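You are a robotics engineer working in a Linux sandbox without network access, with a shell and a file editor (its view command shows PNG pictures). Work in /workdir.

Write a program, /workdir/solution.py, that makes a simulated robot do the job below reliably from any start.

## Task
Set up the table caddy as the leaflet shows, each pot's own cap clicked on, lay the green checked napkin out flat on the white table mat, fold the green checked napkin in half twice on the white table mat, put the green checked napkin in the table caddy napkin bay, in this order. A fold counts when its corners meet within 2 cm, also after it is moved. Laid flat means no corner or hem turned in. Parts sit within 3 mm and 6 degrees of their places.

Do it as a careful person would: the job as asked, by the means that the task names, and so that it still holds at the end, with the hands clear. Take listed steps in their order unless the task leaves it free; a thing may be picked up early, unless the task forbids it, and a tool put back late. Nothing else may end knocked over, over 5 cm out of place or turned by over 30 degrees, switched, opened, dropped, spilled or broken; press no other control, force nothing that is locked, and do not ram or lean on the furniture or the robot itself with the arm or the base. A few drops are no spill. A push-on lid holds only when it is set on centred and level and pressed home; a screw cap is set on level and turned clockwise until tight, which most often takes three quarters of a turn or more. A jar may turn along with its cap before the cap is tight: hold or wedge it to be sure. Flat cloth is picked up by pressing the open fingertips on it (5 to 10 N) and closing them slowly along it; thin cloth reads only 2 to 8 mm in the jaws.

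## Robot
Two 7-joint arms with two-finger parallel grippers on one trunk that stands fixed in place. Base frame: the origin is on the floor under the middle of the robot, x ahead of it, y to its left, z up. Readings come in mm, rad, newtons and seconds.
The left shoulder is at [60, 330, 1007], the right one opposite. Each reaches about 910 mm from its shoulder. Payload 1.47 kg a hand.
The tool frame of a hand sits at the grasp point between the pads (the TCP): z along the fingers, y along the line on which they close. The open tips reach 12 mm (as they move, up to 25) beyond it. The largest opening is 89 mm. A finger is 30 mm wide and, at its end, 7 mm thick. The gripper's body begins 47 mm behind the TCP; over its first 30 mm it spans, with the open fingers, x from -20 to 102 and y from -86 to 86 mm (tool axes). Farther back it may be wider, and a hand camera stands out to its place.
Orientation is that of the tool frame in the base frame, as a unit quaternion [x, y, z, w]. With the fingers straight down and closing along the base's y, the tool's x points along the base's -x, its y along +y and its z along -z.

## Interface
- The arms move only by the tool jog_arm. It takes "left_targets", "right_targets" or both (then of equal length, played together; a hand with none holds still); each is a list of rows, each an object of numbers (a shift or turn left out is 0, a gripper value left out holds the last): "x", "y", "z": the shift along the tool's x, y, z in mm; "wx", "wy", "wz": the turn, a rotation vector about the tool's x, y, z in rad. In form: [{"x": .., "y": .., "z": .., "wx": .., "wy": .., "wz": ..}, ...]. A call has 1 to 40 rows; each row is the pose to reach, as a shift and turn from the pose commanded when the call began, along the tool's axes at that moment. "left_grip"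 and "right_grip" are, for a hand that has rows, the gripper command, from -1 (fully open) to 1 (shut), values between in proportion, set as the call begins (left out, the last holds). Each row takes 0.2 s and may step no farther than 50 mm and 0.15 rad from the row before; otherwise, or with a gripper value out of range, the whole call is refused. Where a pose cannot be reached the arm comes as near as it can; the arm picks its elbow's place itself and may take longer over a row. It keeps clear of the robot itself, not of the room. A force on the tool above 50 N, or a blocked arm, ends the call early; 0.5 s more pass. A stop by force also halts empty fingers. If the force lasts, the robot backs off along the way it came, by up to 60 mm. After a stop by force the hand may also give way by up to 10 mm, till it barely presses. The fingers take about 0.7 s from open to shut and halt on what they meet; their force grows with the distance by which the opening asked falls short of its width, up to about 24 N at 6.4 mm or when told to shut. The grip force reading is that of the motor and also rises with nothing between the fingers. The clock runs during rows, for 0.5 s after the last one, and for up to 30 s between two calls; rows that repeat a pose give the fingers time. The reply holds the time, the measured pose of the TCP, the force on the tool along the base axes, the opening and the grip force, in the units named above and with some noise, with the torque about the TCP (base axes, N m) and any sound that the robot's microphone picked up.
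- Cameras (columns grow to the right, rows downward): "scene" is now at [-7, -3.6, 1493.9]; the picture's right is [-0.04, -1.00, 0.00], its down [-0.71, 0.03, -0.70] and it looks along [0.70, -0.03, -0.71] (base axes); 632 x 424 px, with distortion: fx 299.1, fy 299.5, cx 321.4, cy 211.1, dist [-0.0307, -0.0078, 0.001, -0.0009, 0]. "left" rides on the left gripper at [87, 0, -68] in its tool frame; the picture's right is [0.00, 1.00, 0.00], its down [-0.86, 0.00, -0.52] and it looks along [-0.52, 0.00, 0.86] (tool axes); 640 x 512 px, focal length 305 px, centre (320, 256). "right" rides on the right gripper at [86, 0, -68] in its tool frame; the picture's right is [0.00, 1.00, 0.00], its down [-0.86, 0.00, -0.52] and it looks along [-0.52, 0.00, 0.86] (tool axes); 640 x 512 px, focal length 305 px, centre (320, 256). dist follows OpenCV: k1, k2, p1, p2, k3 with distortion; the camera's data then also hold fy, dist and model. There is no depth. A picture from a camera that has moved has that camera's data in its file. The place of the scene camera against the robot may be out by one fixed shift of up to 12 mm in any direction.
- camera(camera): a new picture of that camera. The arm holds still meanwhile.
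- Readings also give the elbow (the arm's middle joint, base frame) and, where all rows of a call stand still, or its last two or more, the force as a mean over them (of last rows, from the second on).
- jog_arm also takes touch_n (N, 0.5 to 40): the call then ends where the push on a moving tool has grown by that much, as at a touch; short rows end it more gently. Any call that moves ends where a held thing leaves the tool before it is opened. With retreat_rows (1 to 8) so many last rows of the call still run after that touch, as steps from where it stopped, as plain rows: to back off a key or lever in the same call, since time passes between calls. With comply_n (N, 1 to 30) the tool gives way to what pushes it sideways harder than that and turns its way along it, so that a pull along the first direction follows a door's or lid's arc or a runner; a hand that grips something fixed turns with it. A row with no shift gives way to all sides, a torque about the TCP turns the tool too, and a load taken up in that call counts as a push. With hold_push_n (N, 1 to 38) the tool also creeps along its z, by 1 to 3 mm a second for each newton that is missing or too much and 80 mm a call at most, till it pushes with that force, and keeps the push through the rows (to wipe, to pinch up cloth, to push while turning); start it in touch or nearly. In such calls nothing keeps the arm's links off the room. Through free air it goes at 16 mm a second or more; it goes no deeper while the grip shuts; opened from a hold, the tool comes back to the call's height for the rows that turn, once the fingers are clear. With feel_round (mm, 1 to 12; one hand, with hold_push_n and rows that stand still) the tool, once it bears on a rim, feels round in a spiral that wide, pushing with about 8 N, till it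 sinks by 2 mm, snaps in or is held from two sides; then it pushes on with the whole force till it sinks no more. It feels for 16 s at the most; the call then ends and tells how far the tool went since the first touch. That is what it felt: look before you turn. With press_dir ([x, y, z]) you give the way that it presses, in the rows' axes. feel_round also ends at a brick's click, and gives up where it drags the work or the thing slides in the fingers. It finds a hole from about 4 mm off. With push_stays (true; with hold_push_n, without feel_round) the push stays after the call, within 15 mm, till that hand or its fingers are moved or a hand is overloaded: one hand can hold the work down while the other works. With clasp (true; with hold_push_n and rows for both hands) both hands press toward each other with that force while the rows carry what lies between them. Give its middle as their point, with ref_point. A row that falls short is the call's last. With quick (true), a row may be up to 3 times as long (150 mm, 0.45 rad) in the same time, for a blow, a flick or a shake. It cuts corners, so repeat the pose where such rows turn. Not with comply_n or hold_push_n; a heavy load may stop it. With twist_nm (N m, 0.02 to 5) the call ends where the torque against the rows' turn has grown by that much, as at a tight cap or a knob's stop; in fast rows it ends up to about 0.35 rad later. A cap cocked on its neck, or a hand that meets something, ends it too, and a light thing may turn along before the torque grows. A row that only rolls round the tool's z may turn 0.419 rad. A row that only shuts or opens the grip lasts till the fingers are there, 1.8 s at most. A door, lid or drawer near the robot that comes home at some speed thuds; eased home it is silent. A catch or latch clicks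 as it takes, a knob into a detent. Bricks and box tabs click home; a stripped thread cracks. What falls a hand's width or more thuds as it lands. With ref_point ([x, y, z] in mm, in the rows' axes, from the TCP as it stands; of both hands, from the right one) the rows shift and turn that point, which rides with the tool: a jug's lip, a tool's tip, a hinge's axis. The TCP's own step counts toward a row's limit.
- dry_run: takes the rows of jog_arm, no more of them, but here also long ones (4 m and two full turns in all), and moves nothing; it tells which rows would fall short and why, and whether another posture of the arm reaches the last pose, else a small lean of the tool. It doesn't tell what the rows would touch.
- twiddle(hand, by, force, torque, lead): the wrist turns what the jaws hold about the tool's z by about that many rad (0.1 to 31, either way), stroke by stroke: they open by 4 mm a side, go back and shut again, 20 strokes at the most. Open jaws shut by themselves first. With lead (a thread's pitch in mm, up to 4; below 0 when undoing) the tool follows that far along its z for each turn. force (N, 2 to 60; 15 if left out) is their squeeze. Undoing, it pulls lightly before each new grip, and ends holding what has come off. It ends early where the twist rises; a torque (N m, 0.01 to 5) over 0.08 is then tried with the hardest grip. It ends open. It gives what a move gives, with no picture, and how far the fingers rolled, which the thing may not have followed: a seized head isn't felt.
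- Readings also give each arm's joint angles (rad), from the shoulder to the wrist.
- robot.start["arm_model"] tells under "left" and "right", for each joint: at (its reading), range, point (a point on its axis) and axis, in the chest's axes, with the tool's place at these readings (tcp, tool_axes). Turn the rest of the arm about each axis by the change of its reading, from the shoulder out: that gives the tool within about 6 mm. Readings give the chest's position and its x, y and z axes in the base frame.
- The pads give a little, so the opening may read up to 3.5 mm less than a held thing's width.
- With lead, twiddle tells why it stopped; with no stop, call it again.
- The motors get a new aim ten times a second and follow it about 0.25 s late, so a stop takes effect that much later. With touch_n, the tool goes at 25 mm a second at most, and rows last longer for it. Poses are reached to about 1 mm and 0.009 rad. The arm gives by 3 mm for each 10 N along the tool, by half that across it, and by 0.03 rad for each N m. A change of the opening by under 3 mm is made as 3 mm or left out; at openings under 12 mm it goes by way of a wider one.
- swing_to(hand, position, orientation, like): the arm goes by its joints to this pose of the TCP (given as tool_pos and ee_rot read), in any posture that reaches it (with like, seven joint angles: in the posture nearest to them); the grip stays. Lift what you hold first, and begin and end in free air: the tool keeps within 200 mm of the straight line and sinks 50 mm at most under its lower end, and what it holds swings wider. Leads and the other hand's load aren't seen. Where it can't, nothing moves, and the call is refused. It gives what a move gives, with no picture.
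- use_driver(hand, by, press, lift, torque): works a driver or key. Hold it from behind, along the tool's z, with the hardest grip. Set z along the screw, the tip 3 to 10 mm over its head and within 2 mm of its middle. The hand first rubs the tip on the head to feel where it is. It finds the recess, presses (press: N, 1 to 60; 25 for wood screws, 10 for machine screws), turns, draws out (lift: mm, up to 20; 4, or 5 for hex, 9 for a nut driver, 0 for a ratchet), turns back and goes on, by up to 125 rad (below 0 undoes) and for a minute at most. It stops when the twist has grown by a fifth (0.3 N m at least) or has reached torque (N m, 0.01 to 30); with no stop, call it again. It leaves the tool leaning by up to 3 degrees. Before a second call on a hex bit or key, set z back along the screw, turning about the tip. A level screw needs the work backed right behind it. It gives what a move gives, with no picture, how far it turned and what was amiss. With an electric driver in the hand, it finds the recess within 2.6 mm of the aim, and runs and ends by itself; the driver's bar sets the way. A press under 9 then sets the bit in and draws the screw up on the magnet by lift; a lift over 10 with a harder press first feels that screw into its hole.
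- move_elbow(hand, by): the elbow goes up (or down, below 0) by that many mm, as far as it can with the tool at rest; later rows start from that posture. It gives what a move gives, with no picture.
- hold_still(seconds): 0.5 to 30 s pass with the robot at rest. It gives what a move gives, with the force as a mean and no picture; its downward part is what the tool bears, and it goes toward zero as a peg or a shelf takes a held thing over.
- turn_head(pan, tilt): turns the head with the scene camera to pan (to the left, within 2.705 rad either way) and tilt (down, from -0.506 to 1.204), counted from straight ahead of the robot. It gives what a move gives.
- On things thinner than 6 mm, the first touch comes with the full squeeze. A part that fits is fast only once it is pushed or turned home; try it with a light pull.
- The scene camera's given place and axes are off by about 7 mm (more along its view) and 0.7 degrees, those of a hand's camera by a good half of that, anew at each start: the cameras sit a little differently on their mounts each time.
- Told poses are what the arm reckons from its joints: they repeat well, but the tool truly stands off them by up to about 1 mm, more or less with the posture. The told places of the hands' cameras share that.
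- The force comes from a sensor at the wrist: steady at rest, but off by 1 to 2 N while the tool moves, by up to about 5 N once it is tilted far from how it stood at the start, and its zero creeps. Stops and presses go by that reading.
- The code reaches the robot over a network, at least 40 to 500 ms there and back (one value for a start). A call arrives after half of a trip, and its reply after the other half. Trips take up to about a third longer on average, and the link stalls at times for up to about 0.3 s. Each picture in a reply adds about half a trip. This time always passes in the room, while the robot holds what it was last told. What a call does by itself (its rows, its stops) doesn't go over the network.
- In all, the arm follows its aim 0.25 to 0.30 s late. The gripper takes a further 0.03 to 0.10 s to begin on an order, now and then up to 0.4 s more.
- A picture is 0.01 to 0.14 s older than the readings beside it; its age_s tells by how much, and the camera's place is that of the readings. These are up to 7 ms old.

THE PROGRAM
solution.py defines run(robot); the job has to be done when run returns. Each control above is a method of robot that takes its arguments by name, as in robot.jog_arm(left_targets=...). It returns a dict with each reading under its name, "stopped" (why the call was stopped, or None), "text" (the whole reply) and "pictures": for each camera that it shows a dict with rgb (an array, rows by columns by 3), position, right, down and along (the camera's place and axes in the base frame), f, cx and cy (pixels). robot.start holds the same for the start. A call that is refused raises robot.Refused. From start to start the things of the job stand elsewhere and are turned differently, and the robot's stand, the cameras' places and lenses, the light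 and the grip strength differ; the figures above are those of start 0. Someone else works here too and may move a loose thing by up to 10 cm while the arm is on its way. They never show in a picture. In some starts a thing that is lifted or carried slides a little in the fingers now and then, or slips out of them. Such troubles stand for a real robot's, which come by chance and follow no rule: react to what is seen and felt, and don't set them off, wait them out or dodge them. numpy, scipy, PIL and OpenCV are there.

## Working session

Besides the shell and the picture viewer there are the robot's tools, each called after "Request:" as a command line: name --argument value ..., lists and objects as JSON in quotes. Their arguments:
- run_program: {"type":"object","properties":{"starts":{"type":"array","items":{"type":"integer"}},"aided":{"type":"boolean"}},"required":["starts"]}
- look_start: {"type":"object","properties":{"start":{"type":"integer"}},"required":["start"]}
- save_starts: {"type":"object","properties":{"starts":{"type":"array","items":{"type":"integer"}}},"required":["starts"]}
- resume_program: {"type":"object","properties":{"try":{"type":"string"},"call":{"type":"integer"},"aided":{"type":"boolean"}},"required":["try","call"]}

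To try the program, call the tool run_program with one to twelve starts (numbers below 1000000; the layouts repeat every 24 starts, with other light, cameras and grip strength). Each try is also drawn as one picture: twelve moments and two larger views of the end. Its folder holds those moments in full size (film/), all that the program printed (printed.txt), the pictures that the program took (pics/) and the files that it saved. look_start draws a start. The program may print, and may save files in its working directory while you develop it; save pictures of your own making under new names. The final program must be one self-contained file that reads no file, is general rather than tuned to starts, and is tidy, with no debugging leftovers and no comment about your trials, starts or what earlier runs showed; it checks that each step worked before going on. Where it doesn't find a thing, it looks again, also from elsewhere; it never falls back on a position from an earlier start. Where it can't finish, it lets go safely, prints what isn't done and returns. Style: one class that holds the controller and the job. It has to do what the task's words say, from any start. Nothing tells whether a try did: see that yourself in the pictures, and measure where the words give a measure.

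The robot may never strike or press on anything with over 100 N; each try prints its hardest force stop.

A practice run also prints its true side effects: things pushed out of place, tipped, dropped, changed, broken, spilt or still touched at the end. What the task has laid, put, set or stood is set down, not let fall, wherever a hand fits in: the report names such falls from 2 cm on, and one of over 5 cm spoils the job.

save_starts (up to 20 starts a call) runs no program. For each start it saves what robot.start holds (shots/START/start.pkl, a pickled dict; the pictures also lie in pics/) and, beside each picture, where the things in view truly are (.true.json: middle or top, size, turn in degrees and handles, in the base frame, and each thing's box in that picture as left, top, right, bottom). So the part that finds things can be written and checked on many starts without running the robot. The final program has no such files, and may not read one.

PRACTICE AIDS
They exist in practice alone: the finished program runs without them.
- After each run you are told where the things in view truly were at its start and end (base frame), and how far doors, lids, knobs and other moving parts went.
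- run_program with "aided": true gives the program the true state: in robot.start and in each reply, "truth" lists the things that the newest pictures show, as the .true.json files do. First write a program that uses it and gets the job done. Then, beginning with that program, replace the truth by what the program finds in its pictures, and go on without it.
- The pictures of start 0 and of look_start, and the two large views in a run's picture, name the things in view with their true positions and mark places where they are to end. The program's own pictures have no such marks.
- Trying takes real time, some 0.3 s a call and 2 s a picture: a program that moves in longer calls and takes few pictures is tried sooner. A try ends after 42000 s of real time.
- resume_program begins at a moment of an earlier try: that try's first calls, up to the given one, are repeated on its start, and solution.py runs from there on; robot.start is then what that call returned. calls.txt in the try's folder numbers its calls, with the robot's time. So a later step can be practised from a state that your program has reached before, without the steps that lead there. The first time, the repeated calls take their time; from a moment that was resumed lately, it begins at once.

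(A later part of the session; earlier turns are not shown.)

```bash
cd /workdir && cat src/e_cloth_sight.py src/f_cloth_hands.py
```

```text
    # ------------------------------------------------------------------ finding the mat and the napkin

    def look_down(self, place):
        """A picture from over a place, or from as near to it as the right hand gets."""
        view = self.view_from(np.r_[np.clip(place, (560, -250), (700, 130)), 1130], 45)
        try:
            self.move({RIGHT: [view]}, WIDE, span=618)
        except RuntimeError:
            self.swing(RIGHT, view)
        return self.look()

    def find_mat(self):
        """Find the middle of the mat and, before it, the table's front edge."""
        for place in ((660, 80), (700, -40), (600, 130)):
            pic = self.look_down(place)
            plan, shown = self.plan_view(pic, pic['log'], TABLE)
            red, green, blue = np.moveaxis(plan, 2, 0)
            shown &= green < red + 0.1
            wood, bright = np.percentile((blue - red)[shown], 20), np.percentile(green[shown], 90)
            white = (blue - red > wood + 0.3) & (green > bright - 0.45)
            size = int(MAT / CELL) | 1
            fits = cv2.blur((white - 0.5) * shown, (size, size), borderType=cv2.BORDER_CONSTANT)
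            mat = GRID.reshape(-1, 2)[fits.argmax()]
            x, y = np.arange(-100, -12, 0.5) + mat[0] - MAT / 2, np.arange(-MAT / 2, MAT / 2, 4) + mat[1]
            points = np.stack(np.meshgrid(x, y, TABLE), -1)[:, :, 0]
            points = points[self.in_view(pic, points).all(1)]
            if fits.max() > 0.25 and len(points) > 10:
                steps = np.diff(gaussian_filter1d(self.sample(pic['log'], self.project(pic, points)), 2, axis=1), axis=1)
                self.mat, self.edge = mat, x[np.median(np.linalg.norm(steps, axis=2), axis=0).argmax()] + 0.25
                return
        raise RuntimeError('the mat was not found')

    def green_outline(self, pic):
        """The rim of the largest green patch, anticlockwise, and the share of it that is hidden; or None."""
        plan, shown = self.plan_view(pic, pic['log'][..., 1] - pic['log'][..., 0], TABLE + 3)
        cap = self.slot(COLOURS.index('green'), 'cap') + 7 * UP
        behind = pic['eye'] + (cap - pic['eye']) * (TABLE - pic['eye'][2]) / (cap[2] - pic['eye'][2])
        for spot in np.linspace(cap, behind, 4):
            plan[np.linalg.norm(GRID - spot[:2], axis=2) < 26] = 0
        shown &= GRID[..., 0] > self.edge - 30
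        if np.sum(shown & (plan > 0.12)) < 500:
            return None
        green = shown & (plan > max(np.percentile(plan[shown & (plan > 0.12)], 75) - 0.24, 0.025))
        green = cv2.morphologyEx(green.astype(np.uint8), cv2.MORPH_OPEN, np.ones((3, 3)))
        green = cv2.morphologyEx(green, cv2.MORPH_CLOSE, cv2.getStructuringElement(cv2.MORPH_ELLIPSE, (13, 13)))
        rim = max(cv2.findContours(green, cv2.RETR_EXTERNAL, cv2.CHAIN_APPROX_NONE)[0], key=cv2.contourArea)
        if cv2.contourArea(rim) * CELL ** 2 < 0.06 * NAPKIN ** 2:
            return None
        rows, columns = rim[:, 0, 1], rim[:, 0, 0]
        return GRID[rows, columns], 1 - cv2.erode(shown.astype(np.uint8), np.ones((5, 5)))[rows, columns].mean()

    def see_napkin(self, place):
        """A picture of the whole napkin and its outline; looks from elsewhere if it isn't at the place."""
        others = [self.mat, self.mat + (0, 200), self.mat - (150, 0), self.bay()]
        best = None
        while True:
            pic = self.look_down(np.subtract(place, (20, 15)))
            found = self.green_outline(pic)
            if found and (best is None or found[1] < best[2]):
                first, best = best is None, (pic, *found)
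                if first and found[1] > 0.2:
                    place = found[0].mean(0)
                    continue
            if best:
                return best[:2]
            if not others:
                raise RuntimeError('the napkin was not found')
            place = others.pop(0)

    @staticmethod
    def inner_point(outline):
        """A point well inside an outline."""
        middles = (outline + np.roll(outline, len(outline) // 2, axis=0))[::4] / 2
        return max(middles, key=lambda point: cv2.pointPolygonTest(outline.astype(np.float32), tuple(point), True))

    @staticmethod
    def walk(outline, start, distance):
        """The point of an outline that far from its point near start, anticlockwise if above 0."""
        ahead = np.roll(outline, -np.argmin(np.linalg.norm(outline - start, axis=1)), axis=0)[::1 if distance > 0 else -1]
        return ahead[np.argmax(np.linalg.norm(ahead - start, axis=1) >= abs(distance))]

    def tips(self, outline):
        """The outline's tips as (place, direction they point in), the most promising first."""
        middle, found = outline.mean(0), []
        for tip in cv2.convexHull(outline.astype(np.float32))[:, 0].astype(float):
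            out = tip - (self.walk(outline, tip, 45) + self.walk(outline, tip, -45)) / 2
            found.append((np.linalg.norm(out) + 0.1 * gap(tip, middle) + 8 * unit(out)[0], tip, heading(out)))
        found.sort(key=lambda entry: -entry[0])
        return [(tip, way) for i, (_, tip, way) in enumerate(found) if all(gap(tip, other) > 40 for _, other, _ in found[:i])]

    @staticmethod
    def extremes(outline):
        """An outline's outermost points: near and far, each left and right."""
        return outline[(outline @ np.array([[-1, -1, 1, 1], [1, -1, 1, -1]])).argmax(0)].reshape(2, 2, 2)

    def has_stripe(self, pic, hem, outward):
        """Whether a pale stripe of the check runs along outside the green at these points."""
        offsets = np.arange(-42, 14.)
        points = hem[:, None] + offsets[:, None] * outward
        colours = np.median(self.sample(pic['log'], self.project(pic, np.dstack([points, np.full(points.shape[:2], TABLE + 2)]))), axis=0)
        stripe, band, beyond = colours[colours[offsets < -5, 0].argmax()], colours[offsets == 5][0], colours[-1]
        return np.abs(band - stripe).max() < min(0.17, np.abs(band - beyond).max())

    def corners(self, pic, outline):
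        """A four-cornered outline's near and far corners, each left and right, and how far each is cut off."""
        box = cv2.boxPoints(cv2.minAreaRect(outline.astype(np.float32))).astype(float)
        box = box[np.argsort([heading(corner - box.mean(0)) for corner in box])]
        lines = []
        for a, b in zip(box, np.roll(box, -1, axis=0)):
            length, along = gap(a, b), unit(b - a)
            outward = np.array([along[1], -along[0]])
            s, d = (outline - a) @ along, (outline - a) @ outward
            steps = np.arange(22, length - 21, 3.)
            depth = median_filter([d[np.abs(s - step) < 2.5].max() for step in steps], 7) + CELL / 2
            stripe = STRIPE * self.has_stripe(pic, a + steps[:, None] * along + depth[:, None] * outward, outward)
            for end in (steps < 80, steps > length - 80):
                slope, offset = np.polyfit(steps[end], depth[end], 1)
                normal = unit(outward - slope * along)
                lines.append((*normal, normal @ (a + offset * outward), stripe))
        pairs = np.roll(lines, 1, axis=0).reshape(4, 2, 4)
        green, whole = (np.linalg.solve(pairs[..., :2], pairs[..., 2:3] + k * pairs[..., 3:])[..., 0] for k in (0, 1))
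        cut = np.linalg.norm(green[:, None] - outline, axis=2).min(1)
        return whole[[[3, 0], [2, 1]],], cut[[[3, 0], [2, 1]],]

    def inspect(self, place, width, length, slack=40, cut=40):
        """Find the corners of the napkin, which has to lie there as such a rectangle. Returns the picture and outline."""
        pic, outline = self.see_napkin(place)
        short, long = sorted(cv2.minAreaRect(outline.astype(np.float32))[1])
        if short > 0.7 * HALF and cv2.contourArea(outline.astype(np.float32)) > 0.7 * short * long:
            self.napkin, cuts = self.corners(pic, outline)
            widths, lengths = (np.linalg.norm(np.diff(self.napkin, axis=axis), axis=2) for axis in (1, 0))
            if max(np.abs(widths - width).max(), np.abs(lengths - length).max()) < slack and cuts.max() < cut:
                return pic, outline
        raise RuntimeError('the napkin does not lie as it should')

    def check_fold(self, pic, outline, z, longest, cut):
        """Check by the folded napkin's whole rim, pale stripes included, that no layer stands out or is tucked in."""
        plan, shown = self.plan_view(pic, pic['log'][..., 1] - pic['log'][..., 0], z)
        green = cv2.fillPoly(np.zeros(plan.shape, np.uint8), [np.rint((outline - GRID[0, 0]) / CELL).astype(np.int32)[:, ::-1]], 1)
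        beyond = cv2.distanceTransform(1 - green, cv2.DIST_L2, 3) * CELL
        ground, stripe = np.median(plan[shown & (beyond > 14) & (beyond < 22)]), np.percentile(plan[green > 0], 12)
        whole = green | ((plan > (ground + stripe) / 2) & (beyond < 16))
        whole = cv2.morphologyEx(cv2.morphologyEx(whole, cv2.MORPH_CLOSE, np.ones((5, 5))), cv2.MORPH_OPEN, np.ones((3, 3)))
        rim = max(cv2.findContours(whole, cv2.RETR_EXTERNAL, cv2.CHAIN_APPROX_NONE)[0], key=cv2.contourArea)
        rim = rim[:, 0].astype(np.float32) * CELL
        box = cv2.minAreaRect(rim)
        cuts = np.linalg.norm(cv2.boxPoints(box)[:, None] - rim, axis=2).min(1)
        if abs(min(box[1]) - HALF - 3) > 11 or max(box[1]) > longest or cuts.max() > cut:
            raise RuntimeError("the folded napkin's corners do not meet")

    # ------------------------------------------------------------------ handling cloth

    @staticmethod
    def standing(xy, yaw, lean):
        """The pose that stands the fingertips on the table."""
        q = pose(xy, TABLE + 1, yaw, lean)
        return raised(q, np.abs(attitude(q).as_matrix()[2, :2]) @ (15, 7))

    def leans(self, hand, xy, way):
        """The leans along a given way with which the fingers reach a place on the table, the least first."""
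        return [lean for lean in sorted(range(-25, 58), key=abs)
                if self.posture(hand, self.standing(xy, way, lean * toward(way)))[0] < 614]

    def least_lean(self, hand, xy, way):
        leans = self.leans(hand, xy, way)
        if not leans or xy[0] < self.edge + 5:
            raise RuntimeError('the napkin is out of reach')
        return leans[0]

    def hover(self, spots, opening):
        self.move({h: [raised(q, 85), raised(q, 14)] for h, q in spots.items()}, opening, span=640)

    def press_on(self, hands, force):
        """Stand the hands' fingertips on the cloth under them. Returns the options that keep up the push."""
        for hand in hands:
            self.shift({hand: -40 * UP}, touch_n=3.5)
        push = {'hold_push_n': force, 'press_dir': unit(np.mean([self.press_down(h) for h in hands], axis=0)).tolist()}
        self.shift({h: 0 * UP for h in hands}, 3, **push)
        return push

    def pinch(self, spots, opening=44):
        """Pinch up the cloth at each hand's (place, yaw), in a ridge along that yaw."""
        poses = {}
        for hand, (xy, yaw) in spots.items():
            outward = heading(xy - SHOULDER[hand][:2])
            yaw = outward + np.clip(wrap(yaw - outward), -150, 150)
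            poses[hand] = self.standing(xy, yaw, self.least_lean(hand, xy, yaw) * toward(yaw))
        self.hover(poses, opening)
        for hand in spots:
            self.shift({hand: 0 * UP}, grip=0, **self.press_on([hand], 7))
        self.shift({h: 25 * UP for h in spots}, 2, 0)
        self.check_cloth(spots)

    def holds_cloth(self, hand):
        return 0.8 <= self.width(hand) < 22

    def check_cloth(self, hands):
        if not all(self.holds_cloth(hand) for hand in hands):
            raise RuntimeError('the napkin is not in the fingers')

    def drag(self, paths):
        """Slide the cloth over the table under the fingertips."""
        self.hover({h: path[0] for h, path in paths.items()}, 0)
        push = self.press_on(paths, 6)
        paths = {h: [raised(q, self.at(h)[2] - path[0][2]) for q in path[1:]] for h, path in paths.items()}
        self.move(paths, step=14, span=None, **push)
        self.rise(paths, TABLE + 85)

    def slide(self, ends, way, yaws):
        """Slide the cloth from one place to another under each hand, the fingers leaning a given way."""
        lean = max(self.least_lean(h, xy, way) for h in ends for xy in ends[h]) * toward(way)
        self.drag({h: [self.standing(xy, yaws[h], lean) for xy in ends[h]] for h in ends})

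    @staticmethod
    def abreast(x, y, z, apart, yaws):
        """Poses for both hands side by side."""
        return [pose((x, y + SIDE[hand] * apart / 2), z, yaw) for hand, yaw in zip(HANDS, yaws)]

    def carry_cloth(self, pairs, step=48, span=605):
        """Take both hands, with the cloth in them, through pairs of poses."""
        self.move(dict(zip(HANDS, zip(*pairs))), step=step, span=span)
        self.check_cloth(HANDS)

    def stretch(self, most):
        """Draw the hands apart till the cloth is taut. Returns how far apart they are then."""
        between = self.at(LEFT)[:3] - self.at(RIGHT)[:3]
        each = (most - np.linalg.norm(between)) / 2
        self.shift({h: SIDE[h] * each * unit(between) for h in HANDS}, int(each / 5), touch_n=3)
        self.check_cloth(HANDS)
        return gap(self.at(LEFT), self.at(RIGHT))

    def slanted(self, hand, place, tilt, splay, yaw, turn=0):
        """A pose whose pads keep a hem level and along y, the fingers tipped forward and splayed left; then turned."""
        return self.pose_of(hand, np.array(place, float), Rotation.from_euler('xyz', [splay, -tilt, turn], degrees=True)
                            * Rotation.from_euler('xz', [180, yaw], degrees=True))

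    def scoop(self, places):
        """Take the hem that hangs over the table's edge by its faces, with each hand at its (y, splay, yaw)."""
        lower_tip = np.array(LOWER_TIP) + (self.edge, TABLE)
        paths = {}
        for hand, (y, splay, yaw) in sorted(places.items(), reverse=True):
            tips = lower_tip + SCOOP_OPENING / 2 * toward(SCOOP_TILT) + (4 - splay / 4) * toward(SCOOP_TILT - 90)
            paths[hand] = [self.slanted(hand, (x, y, z), SCOOP_TILT, splay, yaw) for x, z in tips]
            self.swing(hand, raised(paths[hand][0], 70), SCOOP_POSTURE[hand] + [0.6 + SIDE[hand] * np.radians(yaw)])
        self.move({h: path[:1] for h, path in paths.items()}, SCOOP_OPENING, span=None)
        self.move({h: path[1:] for h, path in paths.items()}, step=12, span=None)
        self.shift({h: 0 * UP for h in places}, grip=0)
        self.check_cloth(places)

    def lay_down(self, hand):
        """Trail the cloth that hangs from one hand onto the mat and let go of it."""
        x, y = self.mat - (110, 0)
        self.move({hand: [pose(self.at(hand), 1150, self.at(hand)[3])]
                   + [pose((x, y + dy), z, 60) for dy, z in ((-130, 1190), (-90, 1120), (125, 775))]})
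        self.loose_end = self.at(hand)[:2]
        self.withdraw(hand)
```

```bash
cd /workdir && cat src/g_napkin.py src/z_job.py dev/hook.py
```

```text
    # ------------------------------------------------------------------ laying the napkin flat

    def lane(self):
        """The y of the flat napkin's middle: as near the mat's as the caddy leaves room for."""
        middle, inward = self.caddy
        side = max((middle + depth * toward(inward) + 107 * toward(inward + 90))[1] for depth in (-40, 242))
        return max(self.mat[1] + 5, side + HALF + 12)

    def take_tip(self, outline):
        """Lift the napkin with the left hand by the likeliest corner that it reaches, else by an inner point."""
        tips, inner = self.tips(outline), self.inner_point(outline)
        if self.loose_end is not None:
            tips.sort(key=lambda tip: gap(tip[0], self.loose_end))
        self.loose_end = None
        spots = [(tip - 17.5 * toward(way), way - 30) for tip, way in tips] + [(inner, heading(inner - SHOULDER[LEFT][:2]))]
        self.park(RIGHT)
        for xy, yaw in spots:
            if xy[0] > self.edge + 20 and 0 < xy[1] < 430 and self.leans(LEFT, xy, yaw):
                self.pinch({LEFT: (xy, yaw)})
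                return self.move({LEFT: [pose(xy - 45 * toward(yaw + 30), 900, self.at(LEFT)[3])]})
        raise RuntimeError('the napkin is out of reach')

    def trail(self, twist):
        """Trail the napkin from the left hand over the mat, like a kite. Returns its outline and its tail."""
        x, y = self.mat - (75, 0)
        self.move({LEFT: [pose((x, y + dy), z, yaw + twist) for dy, z, yaw in
                          ((-150, 1180, 65), (-120, 1140, 65), (20, 1080, 65), (295, 770, 60))]})
        self.check_cloth([LEFT])
        _, outline = self.see_napkin(self.mat + (-55, 35))
        return outline, outline[np.linalg.norm(outline - self.at(LEFT)[:2], axis=1).argmax()]

    def open_out(self, outline, tail):
        """Hold the kite's far hem too and lay the napkin down away from the robot, which bares a second corner."""
        along = unit(self.walk(outline, tail, 90) - self.walk(outline, tail, 20))
        self.pinch({RIGHT: (self.walk(outline, tail, 88) + 15 * toward(heading(along) + 90), heading(along))}, 50)
        y, yaws = self.mat[1] + 60, (30, 10)
        self.carry_cloth([[moved(self.at(h), (-15, 0, 120)) for h in HANDS], self.abreast(610, y, 1050, 290, yaws)])
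        apart = self.stretch(420) - 8
        self.carry_cloth([self.abreast(self.edge + dx, y + dy, z, apart, yaws) for dx, dy, z in
                          ((-25, 0, 1010), (-25, 0, 950), (95, 0, 890), (275, 10, 805), (325, 10, 795))], 38)
        self.move({RIGHT: [moved(self.at(RIGHT), (-25, -10, 60))]}, 60, wait=1)

    def take_second_corner(self):
        _, outline = self.see_napkin(self.mat + (-25, 15))
        corner = outline[outline[:, 0].argmin()]
        if abs(gap(corner, self.at(LEFT)) - 300) > 80:
            raise RuntimeError('no second corner is bare')
        hem = heading(self.walk(outline, corner, -110) - self.walk(outline, corner, -20))
        self.pinch({RIGHT: (corner + 12 * toward(hem) + 23 * toward(hem - 90), hem)})
        self.hold_up({LEFT: (-60, -20, 150), RIGHT: (20, -60, 150)})

    def hold_up(self, lifts):
        """Lift the napkin by two corners and check by the hem between them that they are neighbours."""
        self.carry_cloth([[moved(self.at(h), lifts[h]) for h in HANDS], self.abreast(700, self.lane() + 25, 1085, 260, (90, 90))])
        if not 270 < self.stretch(350) < 340:
            raise RuntimeError('the napkin is not held by two neighbouring corners')

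    def take_two_corners(self, outline):
        """Work a crumpled or folded napkin into both hands. The tail of a kite is always a corner."""
        twists = []
        for _ in range(8):
            if not self.holds_cloth(LEFT):
                self.take_tip(outline)
                twists = [0, 25, 0]
            outline, tail = self.trail(twists.pop(0))
            length = gap(tail, self.at(LEFT))
            try:
                if length > NAPKIN + 7:
                    self.open_out(outline, tail)
                    return self.take_second_corner()
            except RuntimeError as trouble:
                if not (self.holds_cloth(LEFT) and twists):
                    raise
                print('Trouble:', trouble)
            if length > NAPKIN - 33 and twists:
                self.withdraw(RIGHT)
                self.move({LEFT: [pose(self.mat + (-75, 150), 1120, 65)]})
            else:
                self.withdraw(LEFT)
                self.loose_end = tail
        raise RuntimeError('the napkin would not open')

    def take_near_corners(self, outline):
        """Lift a napkin that lies open, but not flat, by its near corners."""
        near, far = self.extremes(outline)
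        across = unit(near[0] - near[1])
        self.pinch({h: (near[i] + 28 * unit(far[i] - near[i]) - 18 * SIDE[h] * across, heading(across))
                    for i, h in enumerate(HANDS)})
        self.hold_up({h: (40, 0, 150) for h in HANDS})

    def lay_toward_robot(self):
        """Lay the napkin down from two held corners and let these hang off the table's edge, where they straighten."""
        apart = gap(self.at(LEFT), self.at(RIGHT)) - 5

        def poses(*way):
            return [self.abreast(self.edge + dx, self.lane() + np.interp(dx, (0, 300), (-4, 25)), z, apart, (90, 90))
                    for dx, z in way]

        self.carry_cloth(poses((375, 1070), (372, 1052)), 25)
        self.carry_cloth(poses((255, 1000), (20, 775), (-10, 756)), 35)
        self.move(dict(zip(HANDS, zip(*poses((-38, 765), (-33, 830), (92, 900))))), 36, 30, wait=1)
        self.park(LEFT)

    def pull_onto_mat(self):
        far = self.extremes(self.see_napkin((self.edge + 150, self.lane()))[1])[1]
        if gap(*far) < HALF:
            raise RuntimeError('the napkin did not spread')
        across = unit(far[0] - far[1])
        ahead = toward(heading(across) - 90)
        goal = np.array([self.mat[0] - MAT / 2 + NAPKIN - 17, self.lane() + 8])
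        half = gap(*far) / 2 - 22.5
        self.slide({h: (corner - 24 * (ahead + SIDE[h] * across), goal + (0, SIDE[h] * half))
                    for h, corner in zip(HANDS, far)}, 14, {h: 14 for h in HANDS})
        self.park(LEFT)

    def fetch(self, outline):
        """Bring the napkin to the mat with the right hand; from the bay, by the top one of its loose corners."""
        spot, yaw = self.inner_point(outline), self.caddy[1]
        sides = np.array([toward(yaw), toward(yaw + 90)])
        if np.abs(sides @ (spot - self.bay())).max() < BAY / 2:
            inside = (outline - self.bay()) @ sides.T
            corner = inside[(inside @ (-1, 1)).argmax()]
            spot = self.bay() + np.clip(corner + (15, -28), (-76, -55), (76, 55)) @ sides
        self.pinch({RIGHT: (spot, yaw)}, FETCH_OPENING)
        self.lay_down(RIGHT)

    def lay_flat(self):
        """Lift the napkin by two corners, from wherever it lies, and lay it out on the mat."""
        if self.mat is None:
            self.find_mat()
        _, outline = self.see_napkin(self.mat + (0, 200))
        if self.inner_point(outline)[1] < 0:
            self.fetch(outline)
            _, outline = self.see_napkin(self.mat + (-80, 0))
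        if cv2.contourArea(outline.astype(np.float32)) > 0.7 * NAPKIN ** 2 and self.relays < 2:
            self.relays += 1
            self.take_near_corners(outline)
        else:
            self.relays = 0
            self.take_two_corners(outline)
        self.lay_toward_robot()
        self.pull_onto_mat()
        self.inspect((self.mat[0], self.lane()), NAPKIN, NAPKIN, 18, 8.5)
        if np.abs(self.napkin - self.mat).max() > MAT / 2 + 20:
            raise RuntimeError('the napkin is not on the mat')

    # ------------------------------------------------------------------ folding it and putting it away

    def fold_once(self):
        """Lift the napkin by the middles of its sides, so that it hangs doubled, and lay it down so."""
        sides = self.napkin.mean(0)
        across = unit(sides[0] - sides[1])
        self.pinch({h: (side - 20 * SIDE[h] * across + (1.3 + 2 * SIDE[h], 0), heading(across))
                    for h, side in zip(HANDS, sides)})
        apart = gap(self.at(LEFT), self.at(RIGHT))

        def poses(*way):
            return [[moved(q, (0, 0, 0, 0, lean)) for q in self.abreast(self.mat[0] + dx, self.lane() + 10, z, apart, (90, 90))]
                    for dx, z, lean in way]

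        self.carry_cloth([[raised(self.at(h), 150) for h in HANDS]]
                         + poses((65, 915, 0), (55, 880, 0), (-55, 790, 30), (-145, 750, 30)), 28, 625)
        self.move(dict(zip(HANDS, zip(*poses((-180, 775, 30), (-185, 830, 30), (-115, 900, 0))))), 30, 25, wait=1)
        self.park(LEFT)

    def turn_strip(self, y):
        """Slide the once folded napkin round till its right end points at the robot."""
        left, right = self.napkin.mean(0)
        start, goal = (left + right) / 2, np.array([self.edge + HALF + 25, y])
        half, way = gap(left, right) / 2 - 32, heading(left - right)
        paths = {LEFT: [], RIGHT: []}
        for share in np.linspace(0, 1, 10):
            middle = start + (goal - start) * (min(share * 4, 1), share) + (0, 35 * np.sin(np.pi * share))
            yaw = way * (1 - share)
            for hand, lean in ((LEFT, min(77 * share, 35) * toward(yaw)), (RIGHT, (0, 25))):
                paths[hand].append(self.standing(middle + SIDE[hand] * half * toward(yaw), yaw, lean))
        self.drag(paths)
        self.park(LEFT)

    def hang_over_edge(self, y):
        """Slide the strip till its near end hangs a little over the table's edge, square to it."""
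        near, far = self.napkin
        across = unit(near[0] - near[1])
        half = gap(*near) / 2 - 22
        self.slide({h: (near[i] + 42 * unit(far[i] - near[i]) - 22 * SIDE[h] * across,
                        (self.edge - HEM_OVERHANG + 42, y + SIDE[h] * half)) for i, h in enumerate(HANDS)},
                   0, {h: SIDE[h] * 90 for h in HANDS})
        self.park(LEFT)

    def fold_again(self):
        """Carry the strip's near corners, which hang over the table's edge, onto the far ones."""
        near, far = self.napkin
        styles = {h: (SPLAY[h], SIDE[h] * 90) for h in HANDS}
        self.scoop({h: (near[i][1] - 17 * SIDE[h], *styles[h]) for i, h in enumerate(HANDS)})
        ends = {h: np.array([far[i][0] - TAB_FALL, self.at(h)[1] + far[1][1] - near[1][1] + 2, TABLE + 20]) for i, h in enumerate(HANDS)}
        tilt = next((t for t in range(10, SCOOP_TILT) if all(
            self.posture(h, self.slanted(h, ends[h] + (12, 0, 0), t, *styles[h]))[0] < 622 for h in HANDS)), SCOOP_TILT)
        paths = {h: [self.slanted(h, ends[h] + (self.at(h)[:3] - ends[h]) * (1 - share, 1 - share, 0) + height * UP,
                                  SCOOP_TILT + (tilt - SCOOP_TILT) * min(share / 0.6, 1), *styles[h])
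                     for share, height in ((0.12, 40), (0.36, 110), (0.54, 112), (0.88, 36), (1, 0))] for h in HANDS}
        self.move(paths, step=22, span=None)
        self.check_cloth(HANDS)
        self.move({h: [moved(paths[h][-1], shift) for shift in ((8, 0, 10), (12, 0, 45), (-30, 0, 110))] for h in HANDS},
                  24, 20, None, wait=2)
        self.park(LEFT)

    def lift_folded(self):
        """Slide the twice folded napkin to the table's edge and lift it there by its crease."""
        near = self.napkin[0]
        grasp, y = near.mean(0) + 42 * toward(heading(near[0] - near[1]) - 90), self.lane() - 35
        self.slide({RIGHT: (grasp, (self.edge - CREASE_OVERHANG + 42, y))}, 0, {RIGHT: -90})
        self.inspect((self.edge + 80, y), HALF, HALF)
        self.scoop({RIGHT: (self.napkin[..., 1].mean(), SPLAY[RIGHT], 90)})
        self.move({RIGHT: self.crease_path((58, 832, 25), (123, 927, 0))}, step=25, span=635)

    def crease_path(self, *way):
        """Poses for the hand that holds the crease, each by its distance from the table's edge, height and tilt."""
        return [self.slanted(RIGHT, (self.edge + dx, self.at(RIGHT)[1], z), tilt, SPLAY[RIGHT], 90) for dx, z, tilt in way]

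    def settle_fold(self):
        """Let the twice folded napkin hang from its crease, which evens its layers, and lay it back."""
        self.lift_folded()
        self.move({RIGHT: self.crease_path((255, 920, 25), (240, 882, 28), (150, 825, 38), (70, 763, 45))}, step=25, span=635)
        self.move({RIGHT: self.crease_path((45, 785, 45), (35, 870, 40))}, 30, 25, 635, wait=2)

    def fold_twice(self):
        y = self.lane() - 35
        self.fold_once()
        self.inspect((self.mat[0] - 70, self.lane()), NAPKIN, HALF, 16, 18)
        self.turn_strip(y)
        self.inspect((self.edge + 190, y), HALF, NAPKIN)
        self.hang_over_edge(y)
        self.inspect((self.edge + 150, y), HALF, NAPKIN)
        self.fold_again()
        try:
            self.check_fold(*self.inspect((self.edge + 200, y), HALF, HALF), TABLE + 5, HALF + 7, 15)
        except RuntimeError as trouble:
            print('Trouble:', trouble)
            self.inspect((self.edge + 200, y), HALF, HALF)
            self.settle_fold()
            self.check_fold(*self.inspect((self.edge + 130, y), HALF, HALF), TABLE + 5, HALF + 10, 16)

    def over_bay(self, offset, z, tilt):
        """The right hand's pose that far left of the bay's middle, with the crease that it holds along the bay's side."""
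        inward = self.caddy[1]
        return self.slanted(RIGHT, np.r_[self.bay() + offset * toward(inward + 90), z], -tilt, SPLAY[RIGHT], 90, inward - 90)

    def trail_into_bay(self):
        self.move({RIGHT: [self.over_bay(*way) for way in ((240, 975, 20), (270, 925, 25), (250, 895, 25), (170, 860, 25),
                                                           (90, 815, 28), (20, 790, 28), (-56, 768, 28))]}, step=25, span=635)
        self.check_cloth([RIGHT])
        self.move({RIGHT: [self.over_bay(-68, 795, 28), self.over_bay(-72, 880, 28)]}, 30, 25, 635, wait=2)

    def put_in_bay(self):
        """Trail the folded napkin by its crease over the caddy's side into the bay."""
        self.lift_folded()
        for offset, back in ((160, 115), (160, 200), (250, 115), (40, 30), (-150, 115)):
            self.move({RIGHT: [moved(self.over_bay(offset, 1000, 0), -back * toward(self.caddy[1]))]}, step=25, span=635)
            pic = self.look()
            if self.track_caddy(pic, 2) or self.find_caddy([pic], 3):
                break
        else:
            raise RuntimeError('the caddy was not found')
        self.trail_into_bay()
        pic, outline = self.inspect(self.bay(), HALF, HALF)
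        self.check_fold(pic, outline, FLOOR + 6, HALF + 18, 14.5)
        if not (self.track_caddy(pic, 2) or self.find_caddy([pic], 3)):
            self.survey()
        sides = np.array([toward(self.caddy[1]), toward(self.caddy[1] + 90)])
        if np.abs((outline - self.bay()) @ sides.T).max() > BAY / 2 + 4:
            raise RuntimeError('the napkin is not inside its bay')

    # ------------------------------------------------------------------ the job

    def let_go(self):
        """Set down what the hands hold and take them clear."""
        if self.carried and self.width(RIGHT) > 10:
            taken = self.carried[1]
            self.rise([RIGHT], 860)
            self.move({RIGHT: [pose(taken, 860, taken[3], taken[4:]), raised(taken, 18)]}, span=None)
            self.shift({RIGHT: -30 * UP}, 8, touch_n=4)
        self.carried = None
        for hand, other in (HANDS, HANDS[::-1]):
            if self.holds_cloth(hand) and self.at(hand)[2] > TABLE + 70:
                self.withdraw(other)
                self.lay_down(hand)
        self.shift({h: 0 * UP for h in HANDS}, grip=58)
        self.rise(HANDS, 880)
        self.park(LEFT)

    def attempt(self, step, tries, *args):
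        """Do a step; if it goes wrong, let go and start it over from a new look."""
        troubles = []
        while len(troubles) < tries and sum('not found' in trouble for trouble in troubles) < 2:
            try:
                if troubles:
                    self.let_go()
                return step(*args)
            except RuntimeError as trouble:
                print('Trouble:', trouble)
                troubles.append(str(trouble))
        raise RuntimeError('giving up')

    def set_up_caddy(self):
        self.park(LEFT)
        self.swing(RIGHT, self.view_from((660, -340, 1060), -70))
        self.attempt(self.survey, 2)
        if ('pot', 'white') in self.parts and ('pot', 'green') in self.parts:
            self.board_yaw = np.clip(heading(self.parts['pot', 'green'] - self.parts['pot', 'white']), -25, 25)
        for step in (self.put_pot, self.put_cap):
            for colour in COLOURS:
                self.attempt(step, 7, colour)
        self.park(RIGHT)

    def do_napkin(self):
        """Spread, fold and put away the napkin; whatever goes wrong, it is spread anew."""
        self.done = 1
        for step in (self.lay_flat, self.fold_twice, self.put_in_bay):
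            step()
            self.done += 1

    def run(self):
        try:
            self.set_up_caddy()
            self.attempt(self.do_napkin, 8)
        except RuntimeError:
            print('Not done:', ', '.join(STEPS[self.done:]))
            with suppress(RuntimeError):
                self.attempt(self.let_go, 2)
        else:
            print('Done.')


def run(robot):
    CaddyJob(robot).run()


# ---- development only
import pickle, sys, builtins, traceback
np.set_printoptions(precision=1, suppress=True, linewidth=200, legacy='1.25')
LOG = open('log.txt', 'w')
def log(*a): LOG.write(' '.join(map(str, a)) + '\n'); LOG.flush()
def print(*a): log('>>>', *a); a[0] == 'Trouble:' or builtins.print(*a)
def chain():
    f, out = sys._getframe(2), []
    while f:
        if f.f_code.co_name not in ('call', 'jog', 'attempt', 'run', 'look', '<module>') and isinstance(f.f_locals.get('self'), CaddyJob): out.append(f.f_code.co_name)
        f = f.f_back
    return out or ['main']
class Dev(CaddyJob):
    n = 0; calls = 0; truth = {}; tag = None
    def call(self, name, **a):
        try: r = super().call(name, **a)
        except RuntimeError as e: log('   ! REFUSED', str(e)[:200]); raise
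        self.calls += 1; S = self.state
        self.truth = {**self.truth, **{t['name']: t for t in r.get('truth') or []}}
        notes = [l[:110] for l in r['text'].split('\n') if l != 'taken' and 'as much as was asked' not in l and not l.startswith(('time', 'left_', 'right_', 'chest', 'head', 'left joints', 'right joints', 'stops so', 'hardest press', 'the force on the tool changed'))]
        if name != 'camera':
            hs = [h for h in HANDS if h + '_targets' in a or a.get('hand') == h]
            log(f"#{self.calls} t={S['time']:.0f} {'<'.join(chain()[:2])}", *[f"{h[0]}{self.at(h).round().astype(int).tolist()} w={self.width(h)} Fz={S[h+'_force'][2]} e={round(S[h+'_elbow'][1])}".replace(', ', ',') for h in hs], *['! ' + l for l in notes])
            if S['left_elbow'][1] > 385 and LEFT in hs: log('   ! ELBOW', S['left_elbow'], S['left_joint angles'])
        return r
    def jog(self, rows, grip, **o):
        r = super().jog(rows, grip, **o)
        if not r and 'touch_n' not in o:
            for h in rows[-1]:
                d = np.linalg.norm(self.frame(h)[0] - rows[-1][h][0]); a = np.degrees((self.frame(h)[1].inv() * rows[-1][h][1]).magnitude())
                if d > 10 or a > 5: log('   ! SHORT', h, round(d), round(a), np.array(self.state[h + '_joint angles']))
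        return r
    def look(self):
        pic = super().look(); self.n += 1; name = self.tag or chain()[0]; self.tag = None
        pickle.dump({'pic': self.state['pictures'][RIGHT], 'truth': self.state.get('truth'), 'mount': self.mount, 'read': {k: v for k, v in self.state.items() if k not in ('pictures', 'truth', 'text', 'arm_model')}}, open(f'p{self.n:02d}_{name}.pkl', 'wb'))
        t = [t for t in self.state.get('truth') or [] if 'napkin' in t['name'] and 'own_corners' in t]
        log(f'   look p{self.n:02d}_{name} after #{self.calls}')
        if t and self.mat is not None: log('   napkin', name, t[0]['own_corners'], t[0]['lies_open'], t[0]['top_z'])
        return pic
    def confirm(self, pic, kind, colour, foot, reach=7., rise=0.):
        r = super().confirm(pic, kind, colour, foot, reach, rise)
        if chain()[0] not in ('calibrate', 'track_caddy', 'find_parts'): log('   confirm', kind, colour, np.array(foot), '->', r, round(float(self.fit(pic, kind, foot, reach, rise)[1]), 2))
        return r
    def calibrate(self, pics): super().calibrate(pics); log('   mount', self.mount)
    def find_parts(self, pics): super().find_parts(pics); log('   caddy', self.caddy, {k[1][0] + k[0]: v[:2] for k, v in self.parts.items()})
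    def wanted_turn(self, *a):
        r = super().wanted_turn(*a)
        if a: log('   turn', round(r, 1))
        return r
    def inspect(self, place, width, length, slack=40, cut=40):
        who = chain()[0]; x = place[0] - self.edge
        self.tag = {'pull_onto_mat': 'laid', 'lay_flat': 'flat', 'take_near_corners': 'relay', 'put_in_bay': 'end', 'lift_folded': 'edge'}.get(who) or ('fold1' if width > length else 'fold2' if width == length else 'turned' if x > 170 else 'edge2')
        try: return super().inspect(place, width, length, slack, cut)
        finally: log('   CORNERS', None if self.napkin is None else self.napkin.round().astype(int).tolist())
    def pull_onto_mat(self): self.tag = 'laid'; super().pull_onto_mat()
    def trail(self, twist):
        self.tag = 'kite'; o, t = super().trail(twist); log('   KITE', round(gap(t, self.at(LEFT)))); return o, t
    def take_second_corner(self): self.tag = 'mid'; super().take_second_corner()
    def stretch(self, most): r = super().stretch(most); log('   STRETCH', most, round(r)); return r
    def shot(self, name, camera='scene'):
        r = self.robot.camera(camera=camera); self.n += 1
        pickle.dump({'pic': r['pictures'][camera], 'truth': r.get('truth')}, open(f'p{self.n:02d}_{name}.pkl', 'wb'))
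        t = [t for t in r.get('truth') or [] if 'own_corners' in t]
        if t: log('   napkin', name, t[0]['own_corners'], t[0]['lies_open'], t[0]['top_z'])
        elif camera == 'scene': self.shot(name, RIGHT)
def run(robot):
    job = Dev(robot)
    try: main(job)
    except Exception: log(traceback.format_exc()); builtins.print('CRASH', traceback.format_exc()[-60:])
def main(job): job.run()
```

```bash
cd /workdir && cat dev/c9.py && python3 tools/story.py 036 | cut -c1-420
```

```text
# whole job; overhang variants; several lays into the bay without letting go; then a forced redo from the bay up to 'flat'
class Enough(Exception): pass
LAYS = {
 'A': [(240, 975, 20), (270, 925, 25), (250, 895, 25), (170, 860, 25), (90, 815, 28), (20, 790, 28), (-56, 768, 28)],
 'B': [(150, 975, 20), (150, 895, 22), (110, 890, 25), (70, 872, 28), (30, 846, 28), (-5, 812, 28), (-35, 785, 28), (-56, 768, 28)],
 'C': [(150, 975, 25), (150, 900, 35), (110, 893, 40), (70, 874, 42), (30, 848, 42), (-5, 814, 42), (-35, 787, 42), (-56, 770, 42)],
 'D': [(240, 975, 25), (270, 928, 35), (250, 897, 40), (170, 860, 42), (90, 815, 42), (20, 790, 42), (-56, 770, 42)],
 'E': [(150, 975, 10), (150, 893, 12), (110, 888, 12), (70, 870, 12), (30, 845, 12), (-5, 812, 12), (-35, 785, 12), (-56, 766, 12)]}
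def main(job):
    k = which(job.robot) % 12; G = globals(); mock = type(job.robot).__name__ == 'Mock'
    G['HEM_OVERHANG'] = (26., 29.)[k // 6]; G['FETCH_OPENING'] = (33, 38, 44)[k % 3]; force = (7, 4)[k // 3 % 2]
    order = [('BCDEA', 'ADECB', 'DEABC', 'CABED')[k % 4]][0]
    log('   VAR', k, HEM_OVERHANG, FETCH_OPENING, force, order)
    if mock: job.stretch = lambda most: (Dev.stretch(job, most), 300)[1]; job.shot = lambda *a: None
    rng = np.random.default_rng(k)
    todo = {('pot', COLOURS[rng.integers(3)])} if k in (1, 9) else {('cap', COLOURS[rng.integers(3)])} if k in (5, 6) else set()
    seat, survey, lie = job.seat_part, job.survey, job.lie
    def seat_part(kind, colour, turn):
        if (kind, colour) in todo:
            todo.remove((kind, colour)); start = job.held_foot(); goal = job.slot(COLOURS.index(colour))
            xy = start[:2] + (goal[:2] - start[:2]) * rng.uniform(0.1, 0.7); xy[0] = max(xy[0], 635)
            job.carry(xy, job.at(RIGHT)[3] + 30, 56 if kind == 'pot' else 74)
            q = job.at(RIGHT); yaw = q[3] + rng.uniform(-40, 40)
            job.move({RIGHT: [pose(q, q[2] + 5, yaw, rng.choice([-1, 1]) * rng.uniform(20, 35) * toward(yaw))]}, span=None)
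            job.shift({RIGHT: (0, 30, 0)}, 2, 58); log('   DROPPED', kind, colour)
            raise RuntimeError('dropped')
        return seat(kind, colour, turn)
    def capped(need=None):
        if need and job.n > 62: raise Enough()
        return survey(need)
    def logged(pics, kind, colour, middle):
        r = lie(pics, kind, colour, middle); log('   LIE', kind, colour, middle, r and (r[0], np.round(r[1] * 100))); return r
    job.seat_part, job.survey, job.lie = seat_part, capped, logged
    try:
        if mock: job.park(LEFT); job.swing(RIGHT, job.view_from((660, -340, 1060), -70)); job.survey()
        else: job.set_up_caddy()
    except (Enough, RuntimeError): log('>>> Trouble: CADDY GIVEN UP'); job.let_go(); job.park(RIGHT)
    def check_fold(*a):
        try: Dev.check_fold(job, *a)
        except RuntimeError: log('>>> Trouble: would reject')
    job.check_fold = check_fold
    def trail_into_bay():
        for name in order:
            job.shot('hang' + name); path = LAYS[name]
            job.move({RIGHT: [job.over_bay(*w) for w in path]}, step=25, span=635); job.check_cloth([RIGHT])
            log('   LAY', name, job.bay(), round(job.caddy[1], 1)); job.shot('lay' + name)
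            t = path[-1][2]
            if name != order[-1]: job.move({RIGHT: [job.over_bay(*w) for w in ((-56, 800, t), (-20, 900, 20), (30, 975, 15))]}, step=40, span=635)
        job.move({RIGHT: [job.over_bay(-68, 795, t), job.over_bay(-72, 880, t)]}, 30, 25, 635, wait=2)
    job.trail_into_bay = trail_into_bay
    try: job.attempt(job.lay_flat, 2); job.fold_twice(); job.put_in_bay(); log('   DONE')
    except RuntimeError as e: log('>>> Trouble:', e); job.let_go()
    if job.state['time'] > 900 and not todo: pass
    log('   ROUND'); t0 = job.state['time']
    fetch, press_on, lay_down, call = job.fetch, job.press_on, job.lay_down, job.call
    def soft_fetch(outline):
        job.press_on = lambda hands, f: press_on(hands, force)
        try: fetch(outline)
        finally: job.press_on = press_on
    def shown(hand):
        job.move({hand: [pose(job.at(hand), 1150, job.at(hand)[3]), pose(job.mat - (110, 130), 1190, 60)]}); job.shot('fetched'); lay_down(hand)
    def timed(name, **a):
        if name == 'camera' and job.state['time'] > t0 + 150: call(name, **a); raise Enough()
        return call(name, **a)
    job.fetch, job.lay_down, job.call = soft_fetch, shown, timed
    if mock:
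        job.fetch(np.array([[680, -170.], [850, -170], [850, -330], [680, -330]] * 4)); return
    try: job.attempt(job.lay_flat, 2); log('   FLAT AGAIN')
    except (Enough, RuntimeError): log('   ENOUGH')
93 [dropped #28 put_pot] k379 s308 laid32=85 flat33=325 fold134=5 fold237=8 end50=12 DONE 
   ROUND k243 k310 k309 k312
94 [SLIP #14 carry] [LOST #64] [LOST #133] [CADDY GIVEN UP #133 examine] k412 s301 laid66=84 flat67=330 fold168=7 fold271=17 [would reject #225 look_down] end84=18 [would reject #251 look_down] DONE 
   ROUND [EMPTY #267 pinch] k356 s271
95 [dropped #28 put_pot] [SLIP #64 carry] [LOST #151] [EMPTY #182 grip] [SLIP #218 carry] [CADDY GIVEN UP #221 park] k390 s307 laid68=84 flat69=327 fold170=5 fold273=16 end86=17 DONE 
   ROUND [EMPTY #353 pinch] k234 k390 s301
96 [the fingers met something above the whit #49 pick_part] k401 s307 laid33=84 flat34=326 fold135=8 fold238=16 end51=10 DONE 
   ROUND k339 k340 [REACH #268] k339 k339 k365
97 [EMPTY #67 grip] k392 s305 laid32=84 flat33=329 fold134=6 fold237=12 end50=19 DONE 
   ROUND [EMPTY #241 pinch] k293 k293
98 [dropped #28 put_pot] k407 s307 laid32=84 flat33=320 fold134=12 fold237=17 [would reject #207 look_down] end50=18 DONE 
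   ROUND k259 k278 k219
99 [SLIP #26 carry] [EMPTY #47 grip] k401 s300 laid39=84 flat40=327 fold141=11 fold244=11 end57=10 DONE 
   ROUND k232 k261 k371 s285
100 k386 s311 laid26=87 flat27=326 fold128=3 fold231=63 end44=12 [would reject #206 look_down] DONE 
   ROUND k322 k316 k319 k324
101 [EMPTY #50 grip] [dropped #87 put_cap] k404 s309 laid38=84 flat39=328 fold140=8 fold243=9 end56=16 DONE 
   ROUND k222 k403 s301 laid66=84
102 [dropped #78 put_cap] k382 s308 laid34=86 flat35=327 fold136=7 fold239=16 end52=9 DONE 
   ROUND k321 k308 k302 k220
103 [EMPTY #66 grip] k412 s308 laid32=84 [REACH #149] s295 laid35=74 flat36=199 [SHAPE #180] [giving up #180 look_down] 
   ROUND s301 laid38=69 [REACH #200] k399 s307 laid43=87 [REACH #240]
104 [dropped #28 put_pot] k405 s308 laid32=84 flat33=326 fold134=7 fold237=15 end50=9 DONE 
   ROUND [EMPTY #255 pinch] k322 k335 k321 k383
```

```bash
cd /workdir && ls runs/036_start93 | head -80; grep -h "LAY\|napkin hang\|napkin lay[A-E]\|napkin edge\|napkin fold2\|napkin end" runs/036_start93/log.txt | cut -c1-200; cat tools/ends.py
```

```text
calls.txt
film
film.png
log.txt
p01_survey.pkl
p02_survey.pkl
p03_survey.pkl
p04_pick_part.pkl
p05_seat_part.pkl
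p06_put_pot.pkl
p07_pick_part.pkl
p08_survey.pkl
p09_survey.pkl
p10_survey.pkl
p11_examine.pkl
p12_examine.pkl
p13_examine.pkl
p14_seat_part.pkl
p15_put_pot.pkl
p16_pick_part.pkl
p17_seat_part.pkl
p18_put_pot.pkl
p19_pick_part.pkl
p20_seat_part.pkl
p21_put_cap.pkl
p22_pick_part.pkl
p23_seat_part.pkl
p24_put_cap.pkl
p25_pick_part.pkl
p26_seat_part.pkl
p27_put_cap.pkl
p28_look_down.pkl
p29_look_down.pkl
p30_kite.pkl
p31_mid.pkl
p32_laid.pkl
p33_flat.pkl
p34_fold1.pkl
p35_turned.pkl
p36_edge2.pkl
p37_fold2.pkl
p38_edge.pkl
p39_put_in_bay.pkl
p40_hangA.pkl
p41_layA.pkl
p42_hangD.pkl
p43_layD.pkl
p44_hangE.pkl
p45_layE.pkl
p46_hangC.pkl
p47_layC.pkl
p48_hangB.pkl
p49_layB.pkl
p50_end.pkl
p51_look_down.pkl
p52_look_down.pkl
p53_look_down.pkl
p54_look_down.pkl
p55_look_down.pkl
p56_fetched.pkl
p57_look_down.pkl
p58_kite.pkl
p59_kite.pkl
p60_kite.pkl
p61_kite.pkl
pics
printed.txt
solution.py
   napkin edge2 [[485.0, -27.0, 729.0], [481.0, -30.0, 732.0], [811.0, -31.0, 742.0], [810.0, -29.0, 741.0]] 0.5 750.0
   napkin fold2 [[814.0, -25.0, 743.0], [818.0, -28.0, 742.0], [811.0, -29.0, 742.0], [810.0, -28.0, 741.0]] 0.26 758.0
   napkin edge [[655.0, -25.0, 743.0], [660.0, -28.0, 742.0], [652.0, -30.0, 742.0], [651.0, -28.0, 741.0]] 0.26 758.0
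   napkin hangA [[592.0, -59.0, 842.0], [599.0, -50.0, 836.0], [603.0, -40.0, 836.0], [606.0, -42.0, 842.0]] 0.07 1013.0
   LAY A [ 758.1 -235.6] -5.0
   napkin layA [[677.0, -147.0, 747.0], [676.0, -143.0, 748.0], [677.0, -142.0, 748.0], [682.0, -147.0, 750.0]] 0.24 779.0
   napkin hangD [[686.0, -202.0, 818.0], [689.0, -202.0, 814.0], [688.0, -195.0, 814.0], [698.0, -196.0, 819.0]] 0.07 988.0
   LAY D [ 758.1 -235.6] -5.0
   napkin layD [[677.0, -143.0, 747.0], [680.0, -138.0, 747.0], [680.0, -137.0, 748.0], [686.0, -142.0, 750.0]] 0.25 780.0
   napkin hangE [[685.0, -221.0, 819.0], [691.0, -214.0, 814.0], [693.0, -206.0, 812.0], [701.0, -192.0, 818.0]] 0.06 987.0
   LAY E [ 758.1 -235.6] -5.0
   napkin layE [[674.0, -152.0, 747.0], [678.0, -146.0, 747.0], [679.0, -143.0, 748.0], [686.0, -147.0, 749.0]] 0.24 778.0
   napkin hangC [[682.0, -198.0, 818.0], [691.0, -191.0, 813.0], [692.0, -183.0, 812.0], [700.0, -173.0, 819.0]] 0.06 987.0
   LAY C [ 758.1 -235.6] -5.0
   napkin layC [[676.0, -142.0, 747.0], [680.0, -138.0, 747.0], [681.0, -136.0, 748.0], [687.0, -141.0, 749.0]] 0.25 780.0
   napkin hangB [[680.0, -194.0, 819.0], [691.0, -186.0, 814.0], [691.0, -173.0, 814.0], [701.0, -166.0, 821.0]] 0.07 987.0
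   LAY B [ 758.1 -235.6] -5.0
   napkin layB [[673.0, -149.0, 747.0], [678.0, -144.0, 747.0], [679.0, -142.0, 748.0], [684.0, -146.0, 749.0]] 0.25 779.0
   napkin end [[673.0, -149.0, 747.0], [678.0, -144.0, 747.0], [679.0, -142.0, 748.0], [684.0, -146.0, 749.0]] 0.27 759.0
import sys,glob,re,ast,numpy as np
# signed corner offsets (vs corner 3) along the crease-2 normal (a) and along it (b), at fold2 / edge / end
for run in sys.argv[1:]:
  for d in sorted(glob.glob(f'/workdir/runs/{int(run):03d}_*'),key=lambda d:int(re.findall(r'\d+',d)[-1])):
    K={}; W=None
    for l in open(d+'/log.txt'):
        m=re.match(r'\s+napkin (\S+) (\[\[.*\]\]) (\S+) (\S+)',l)
        if m and 'end' not in K: K[m[1]]=np.array(ast.literal_eval(m[2]))
        m=re.match(r'#\d+ t=\d+ move<put_in_bay r\[\d+,-?\d+,\d+,(-?\d+).* w=(\S+)',l)
        if m and W is None: W=m[2]; yaw=np.radians(int(m[1]))
    if 'end' not in K or 'fold2' not in K: continue
    f=lambda A,R:' '.join(f'{v[0]:3.0f},{v[1]:3.0f}' for v in (A[:3,:2]-A[3,:2])@R.T)
    sp=lambda A:np.linalg.norm(A[:,None]-A[None],axis=2).max()
    R=np.array([[-np.sin(yaw),np.cos(yaw)],[np.cos(yaw),np.sin(yaw)]])
    print(f"{run}/{d.split('start')[-1]:>2} fold2 {sp(K['fold2']):3.0f} [{f(K['fold2'],np.eye(2))}] edge [{f(K['edge'],np.eye(2)) if 'edge' in K else ''}] w={W} end {sp(K['end']):3.0f} [{f(K['end'],R)}] z {K['end'][:,2]}")
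```

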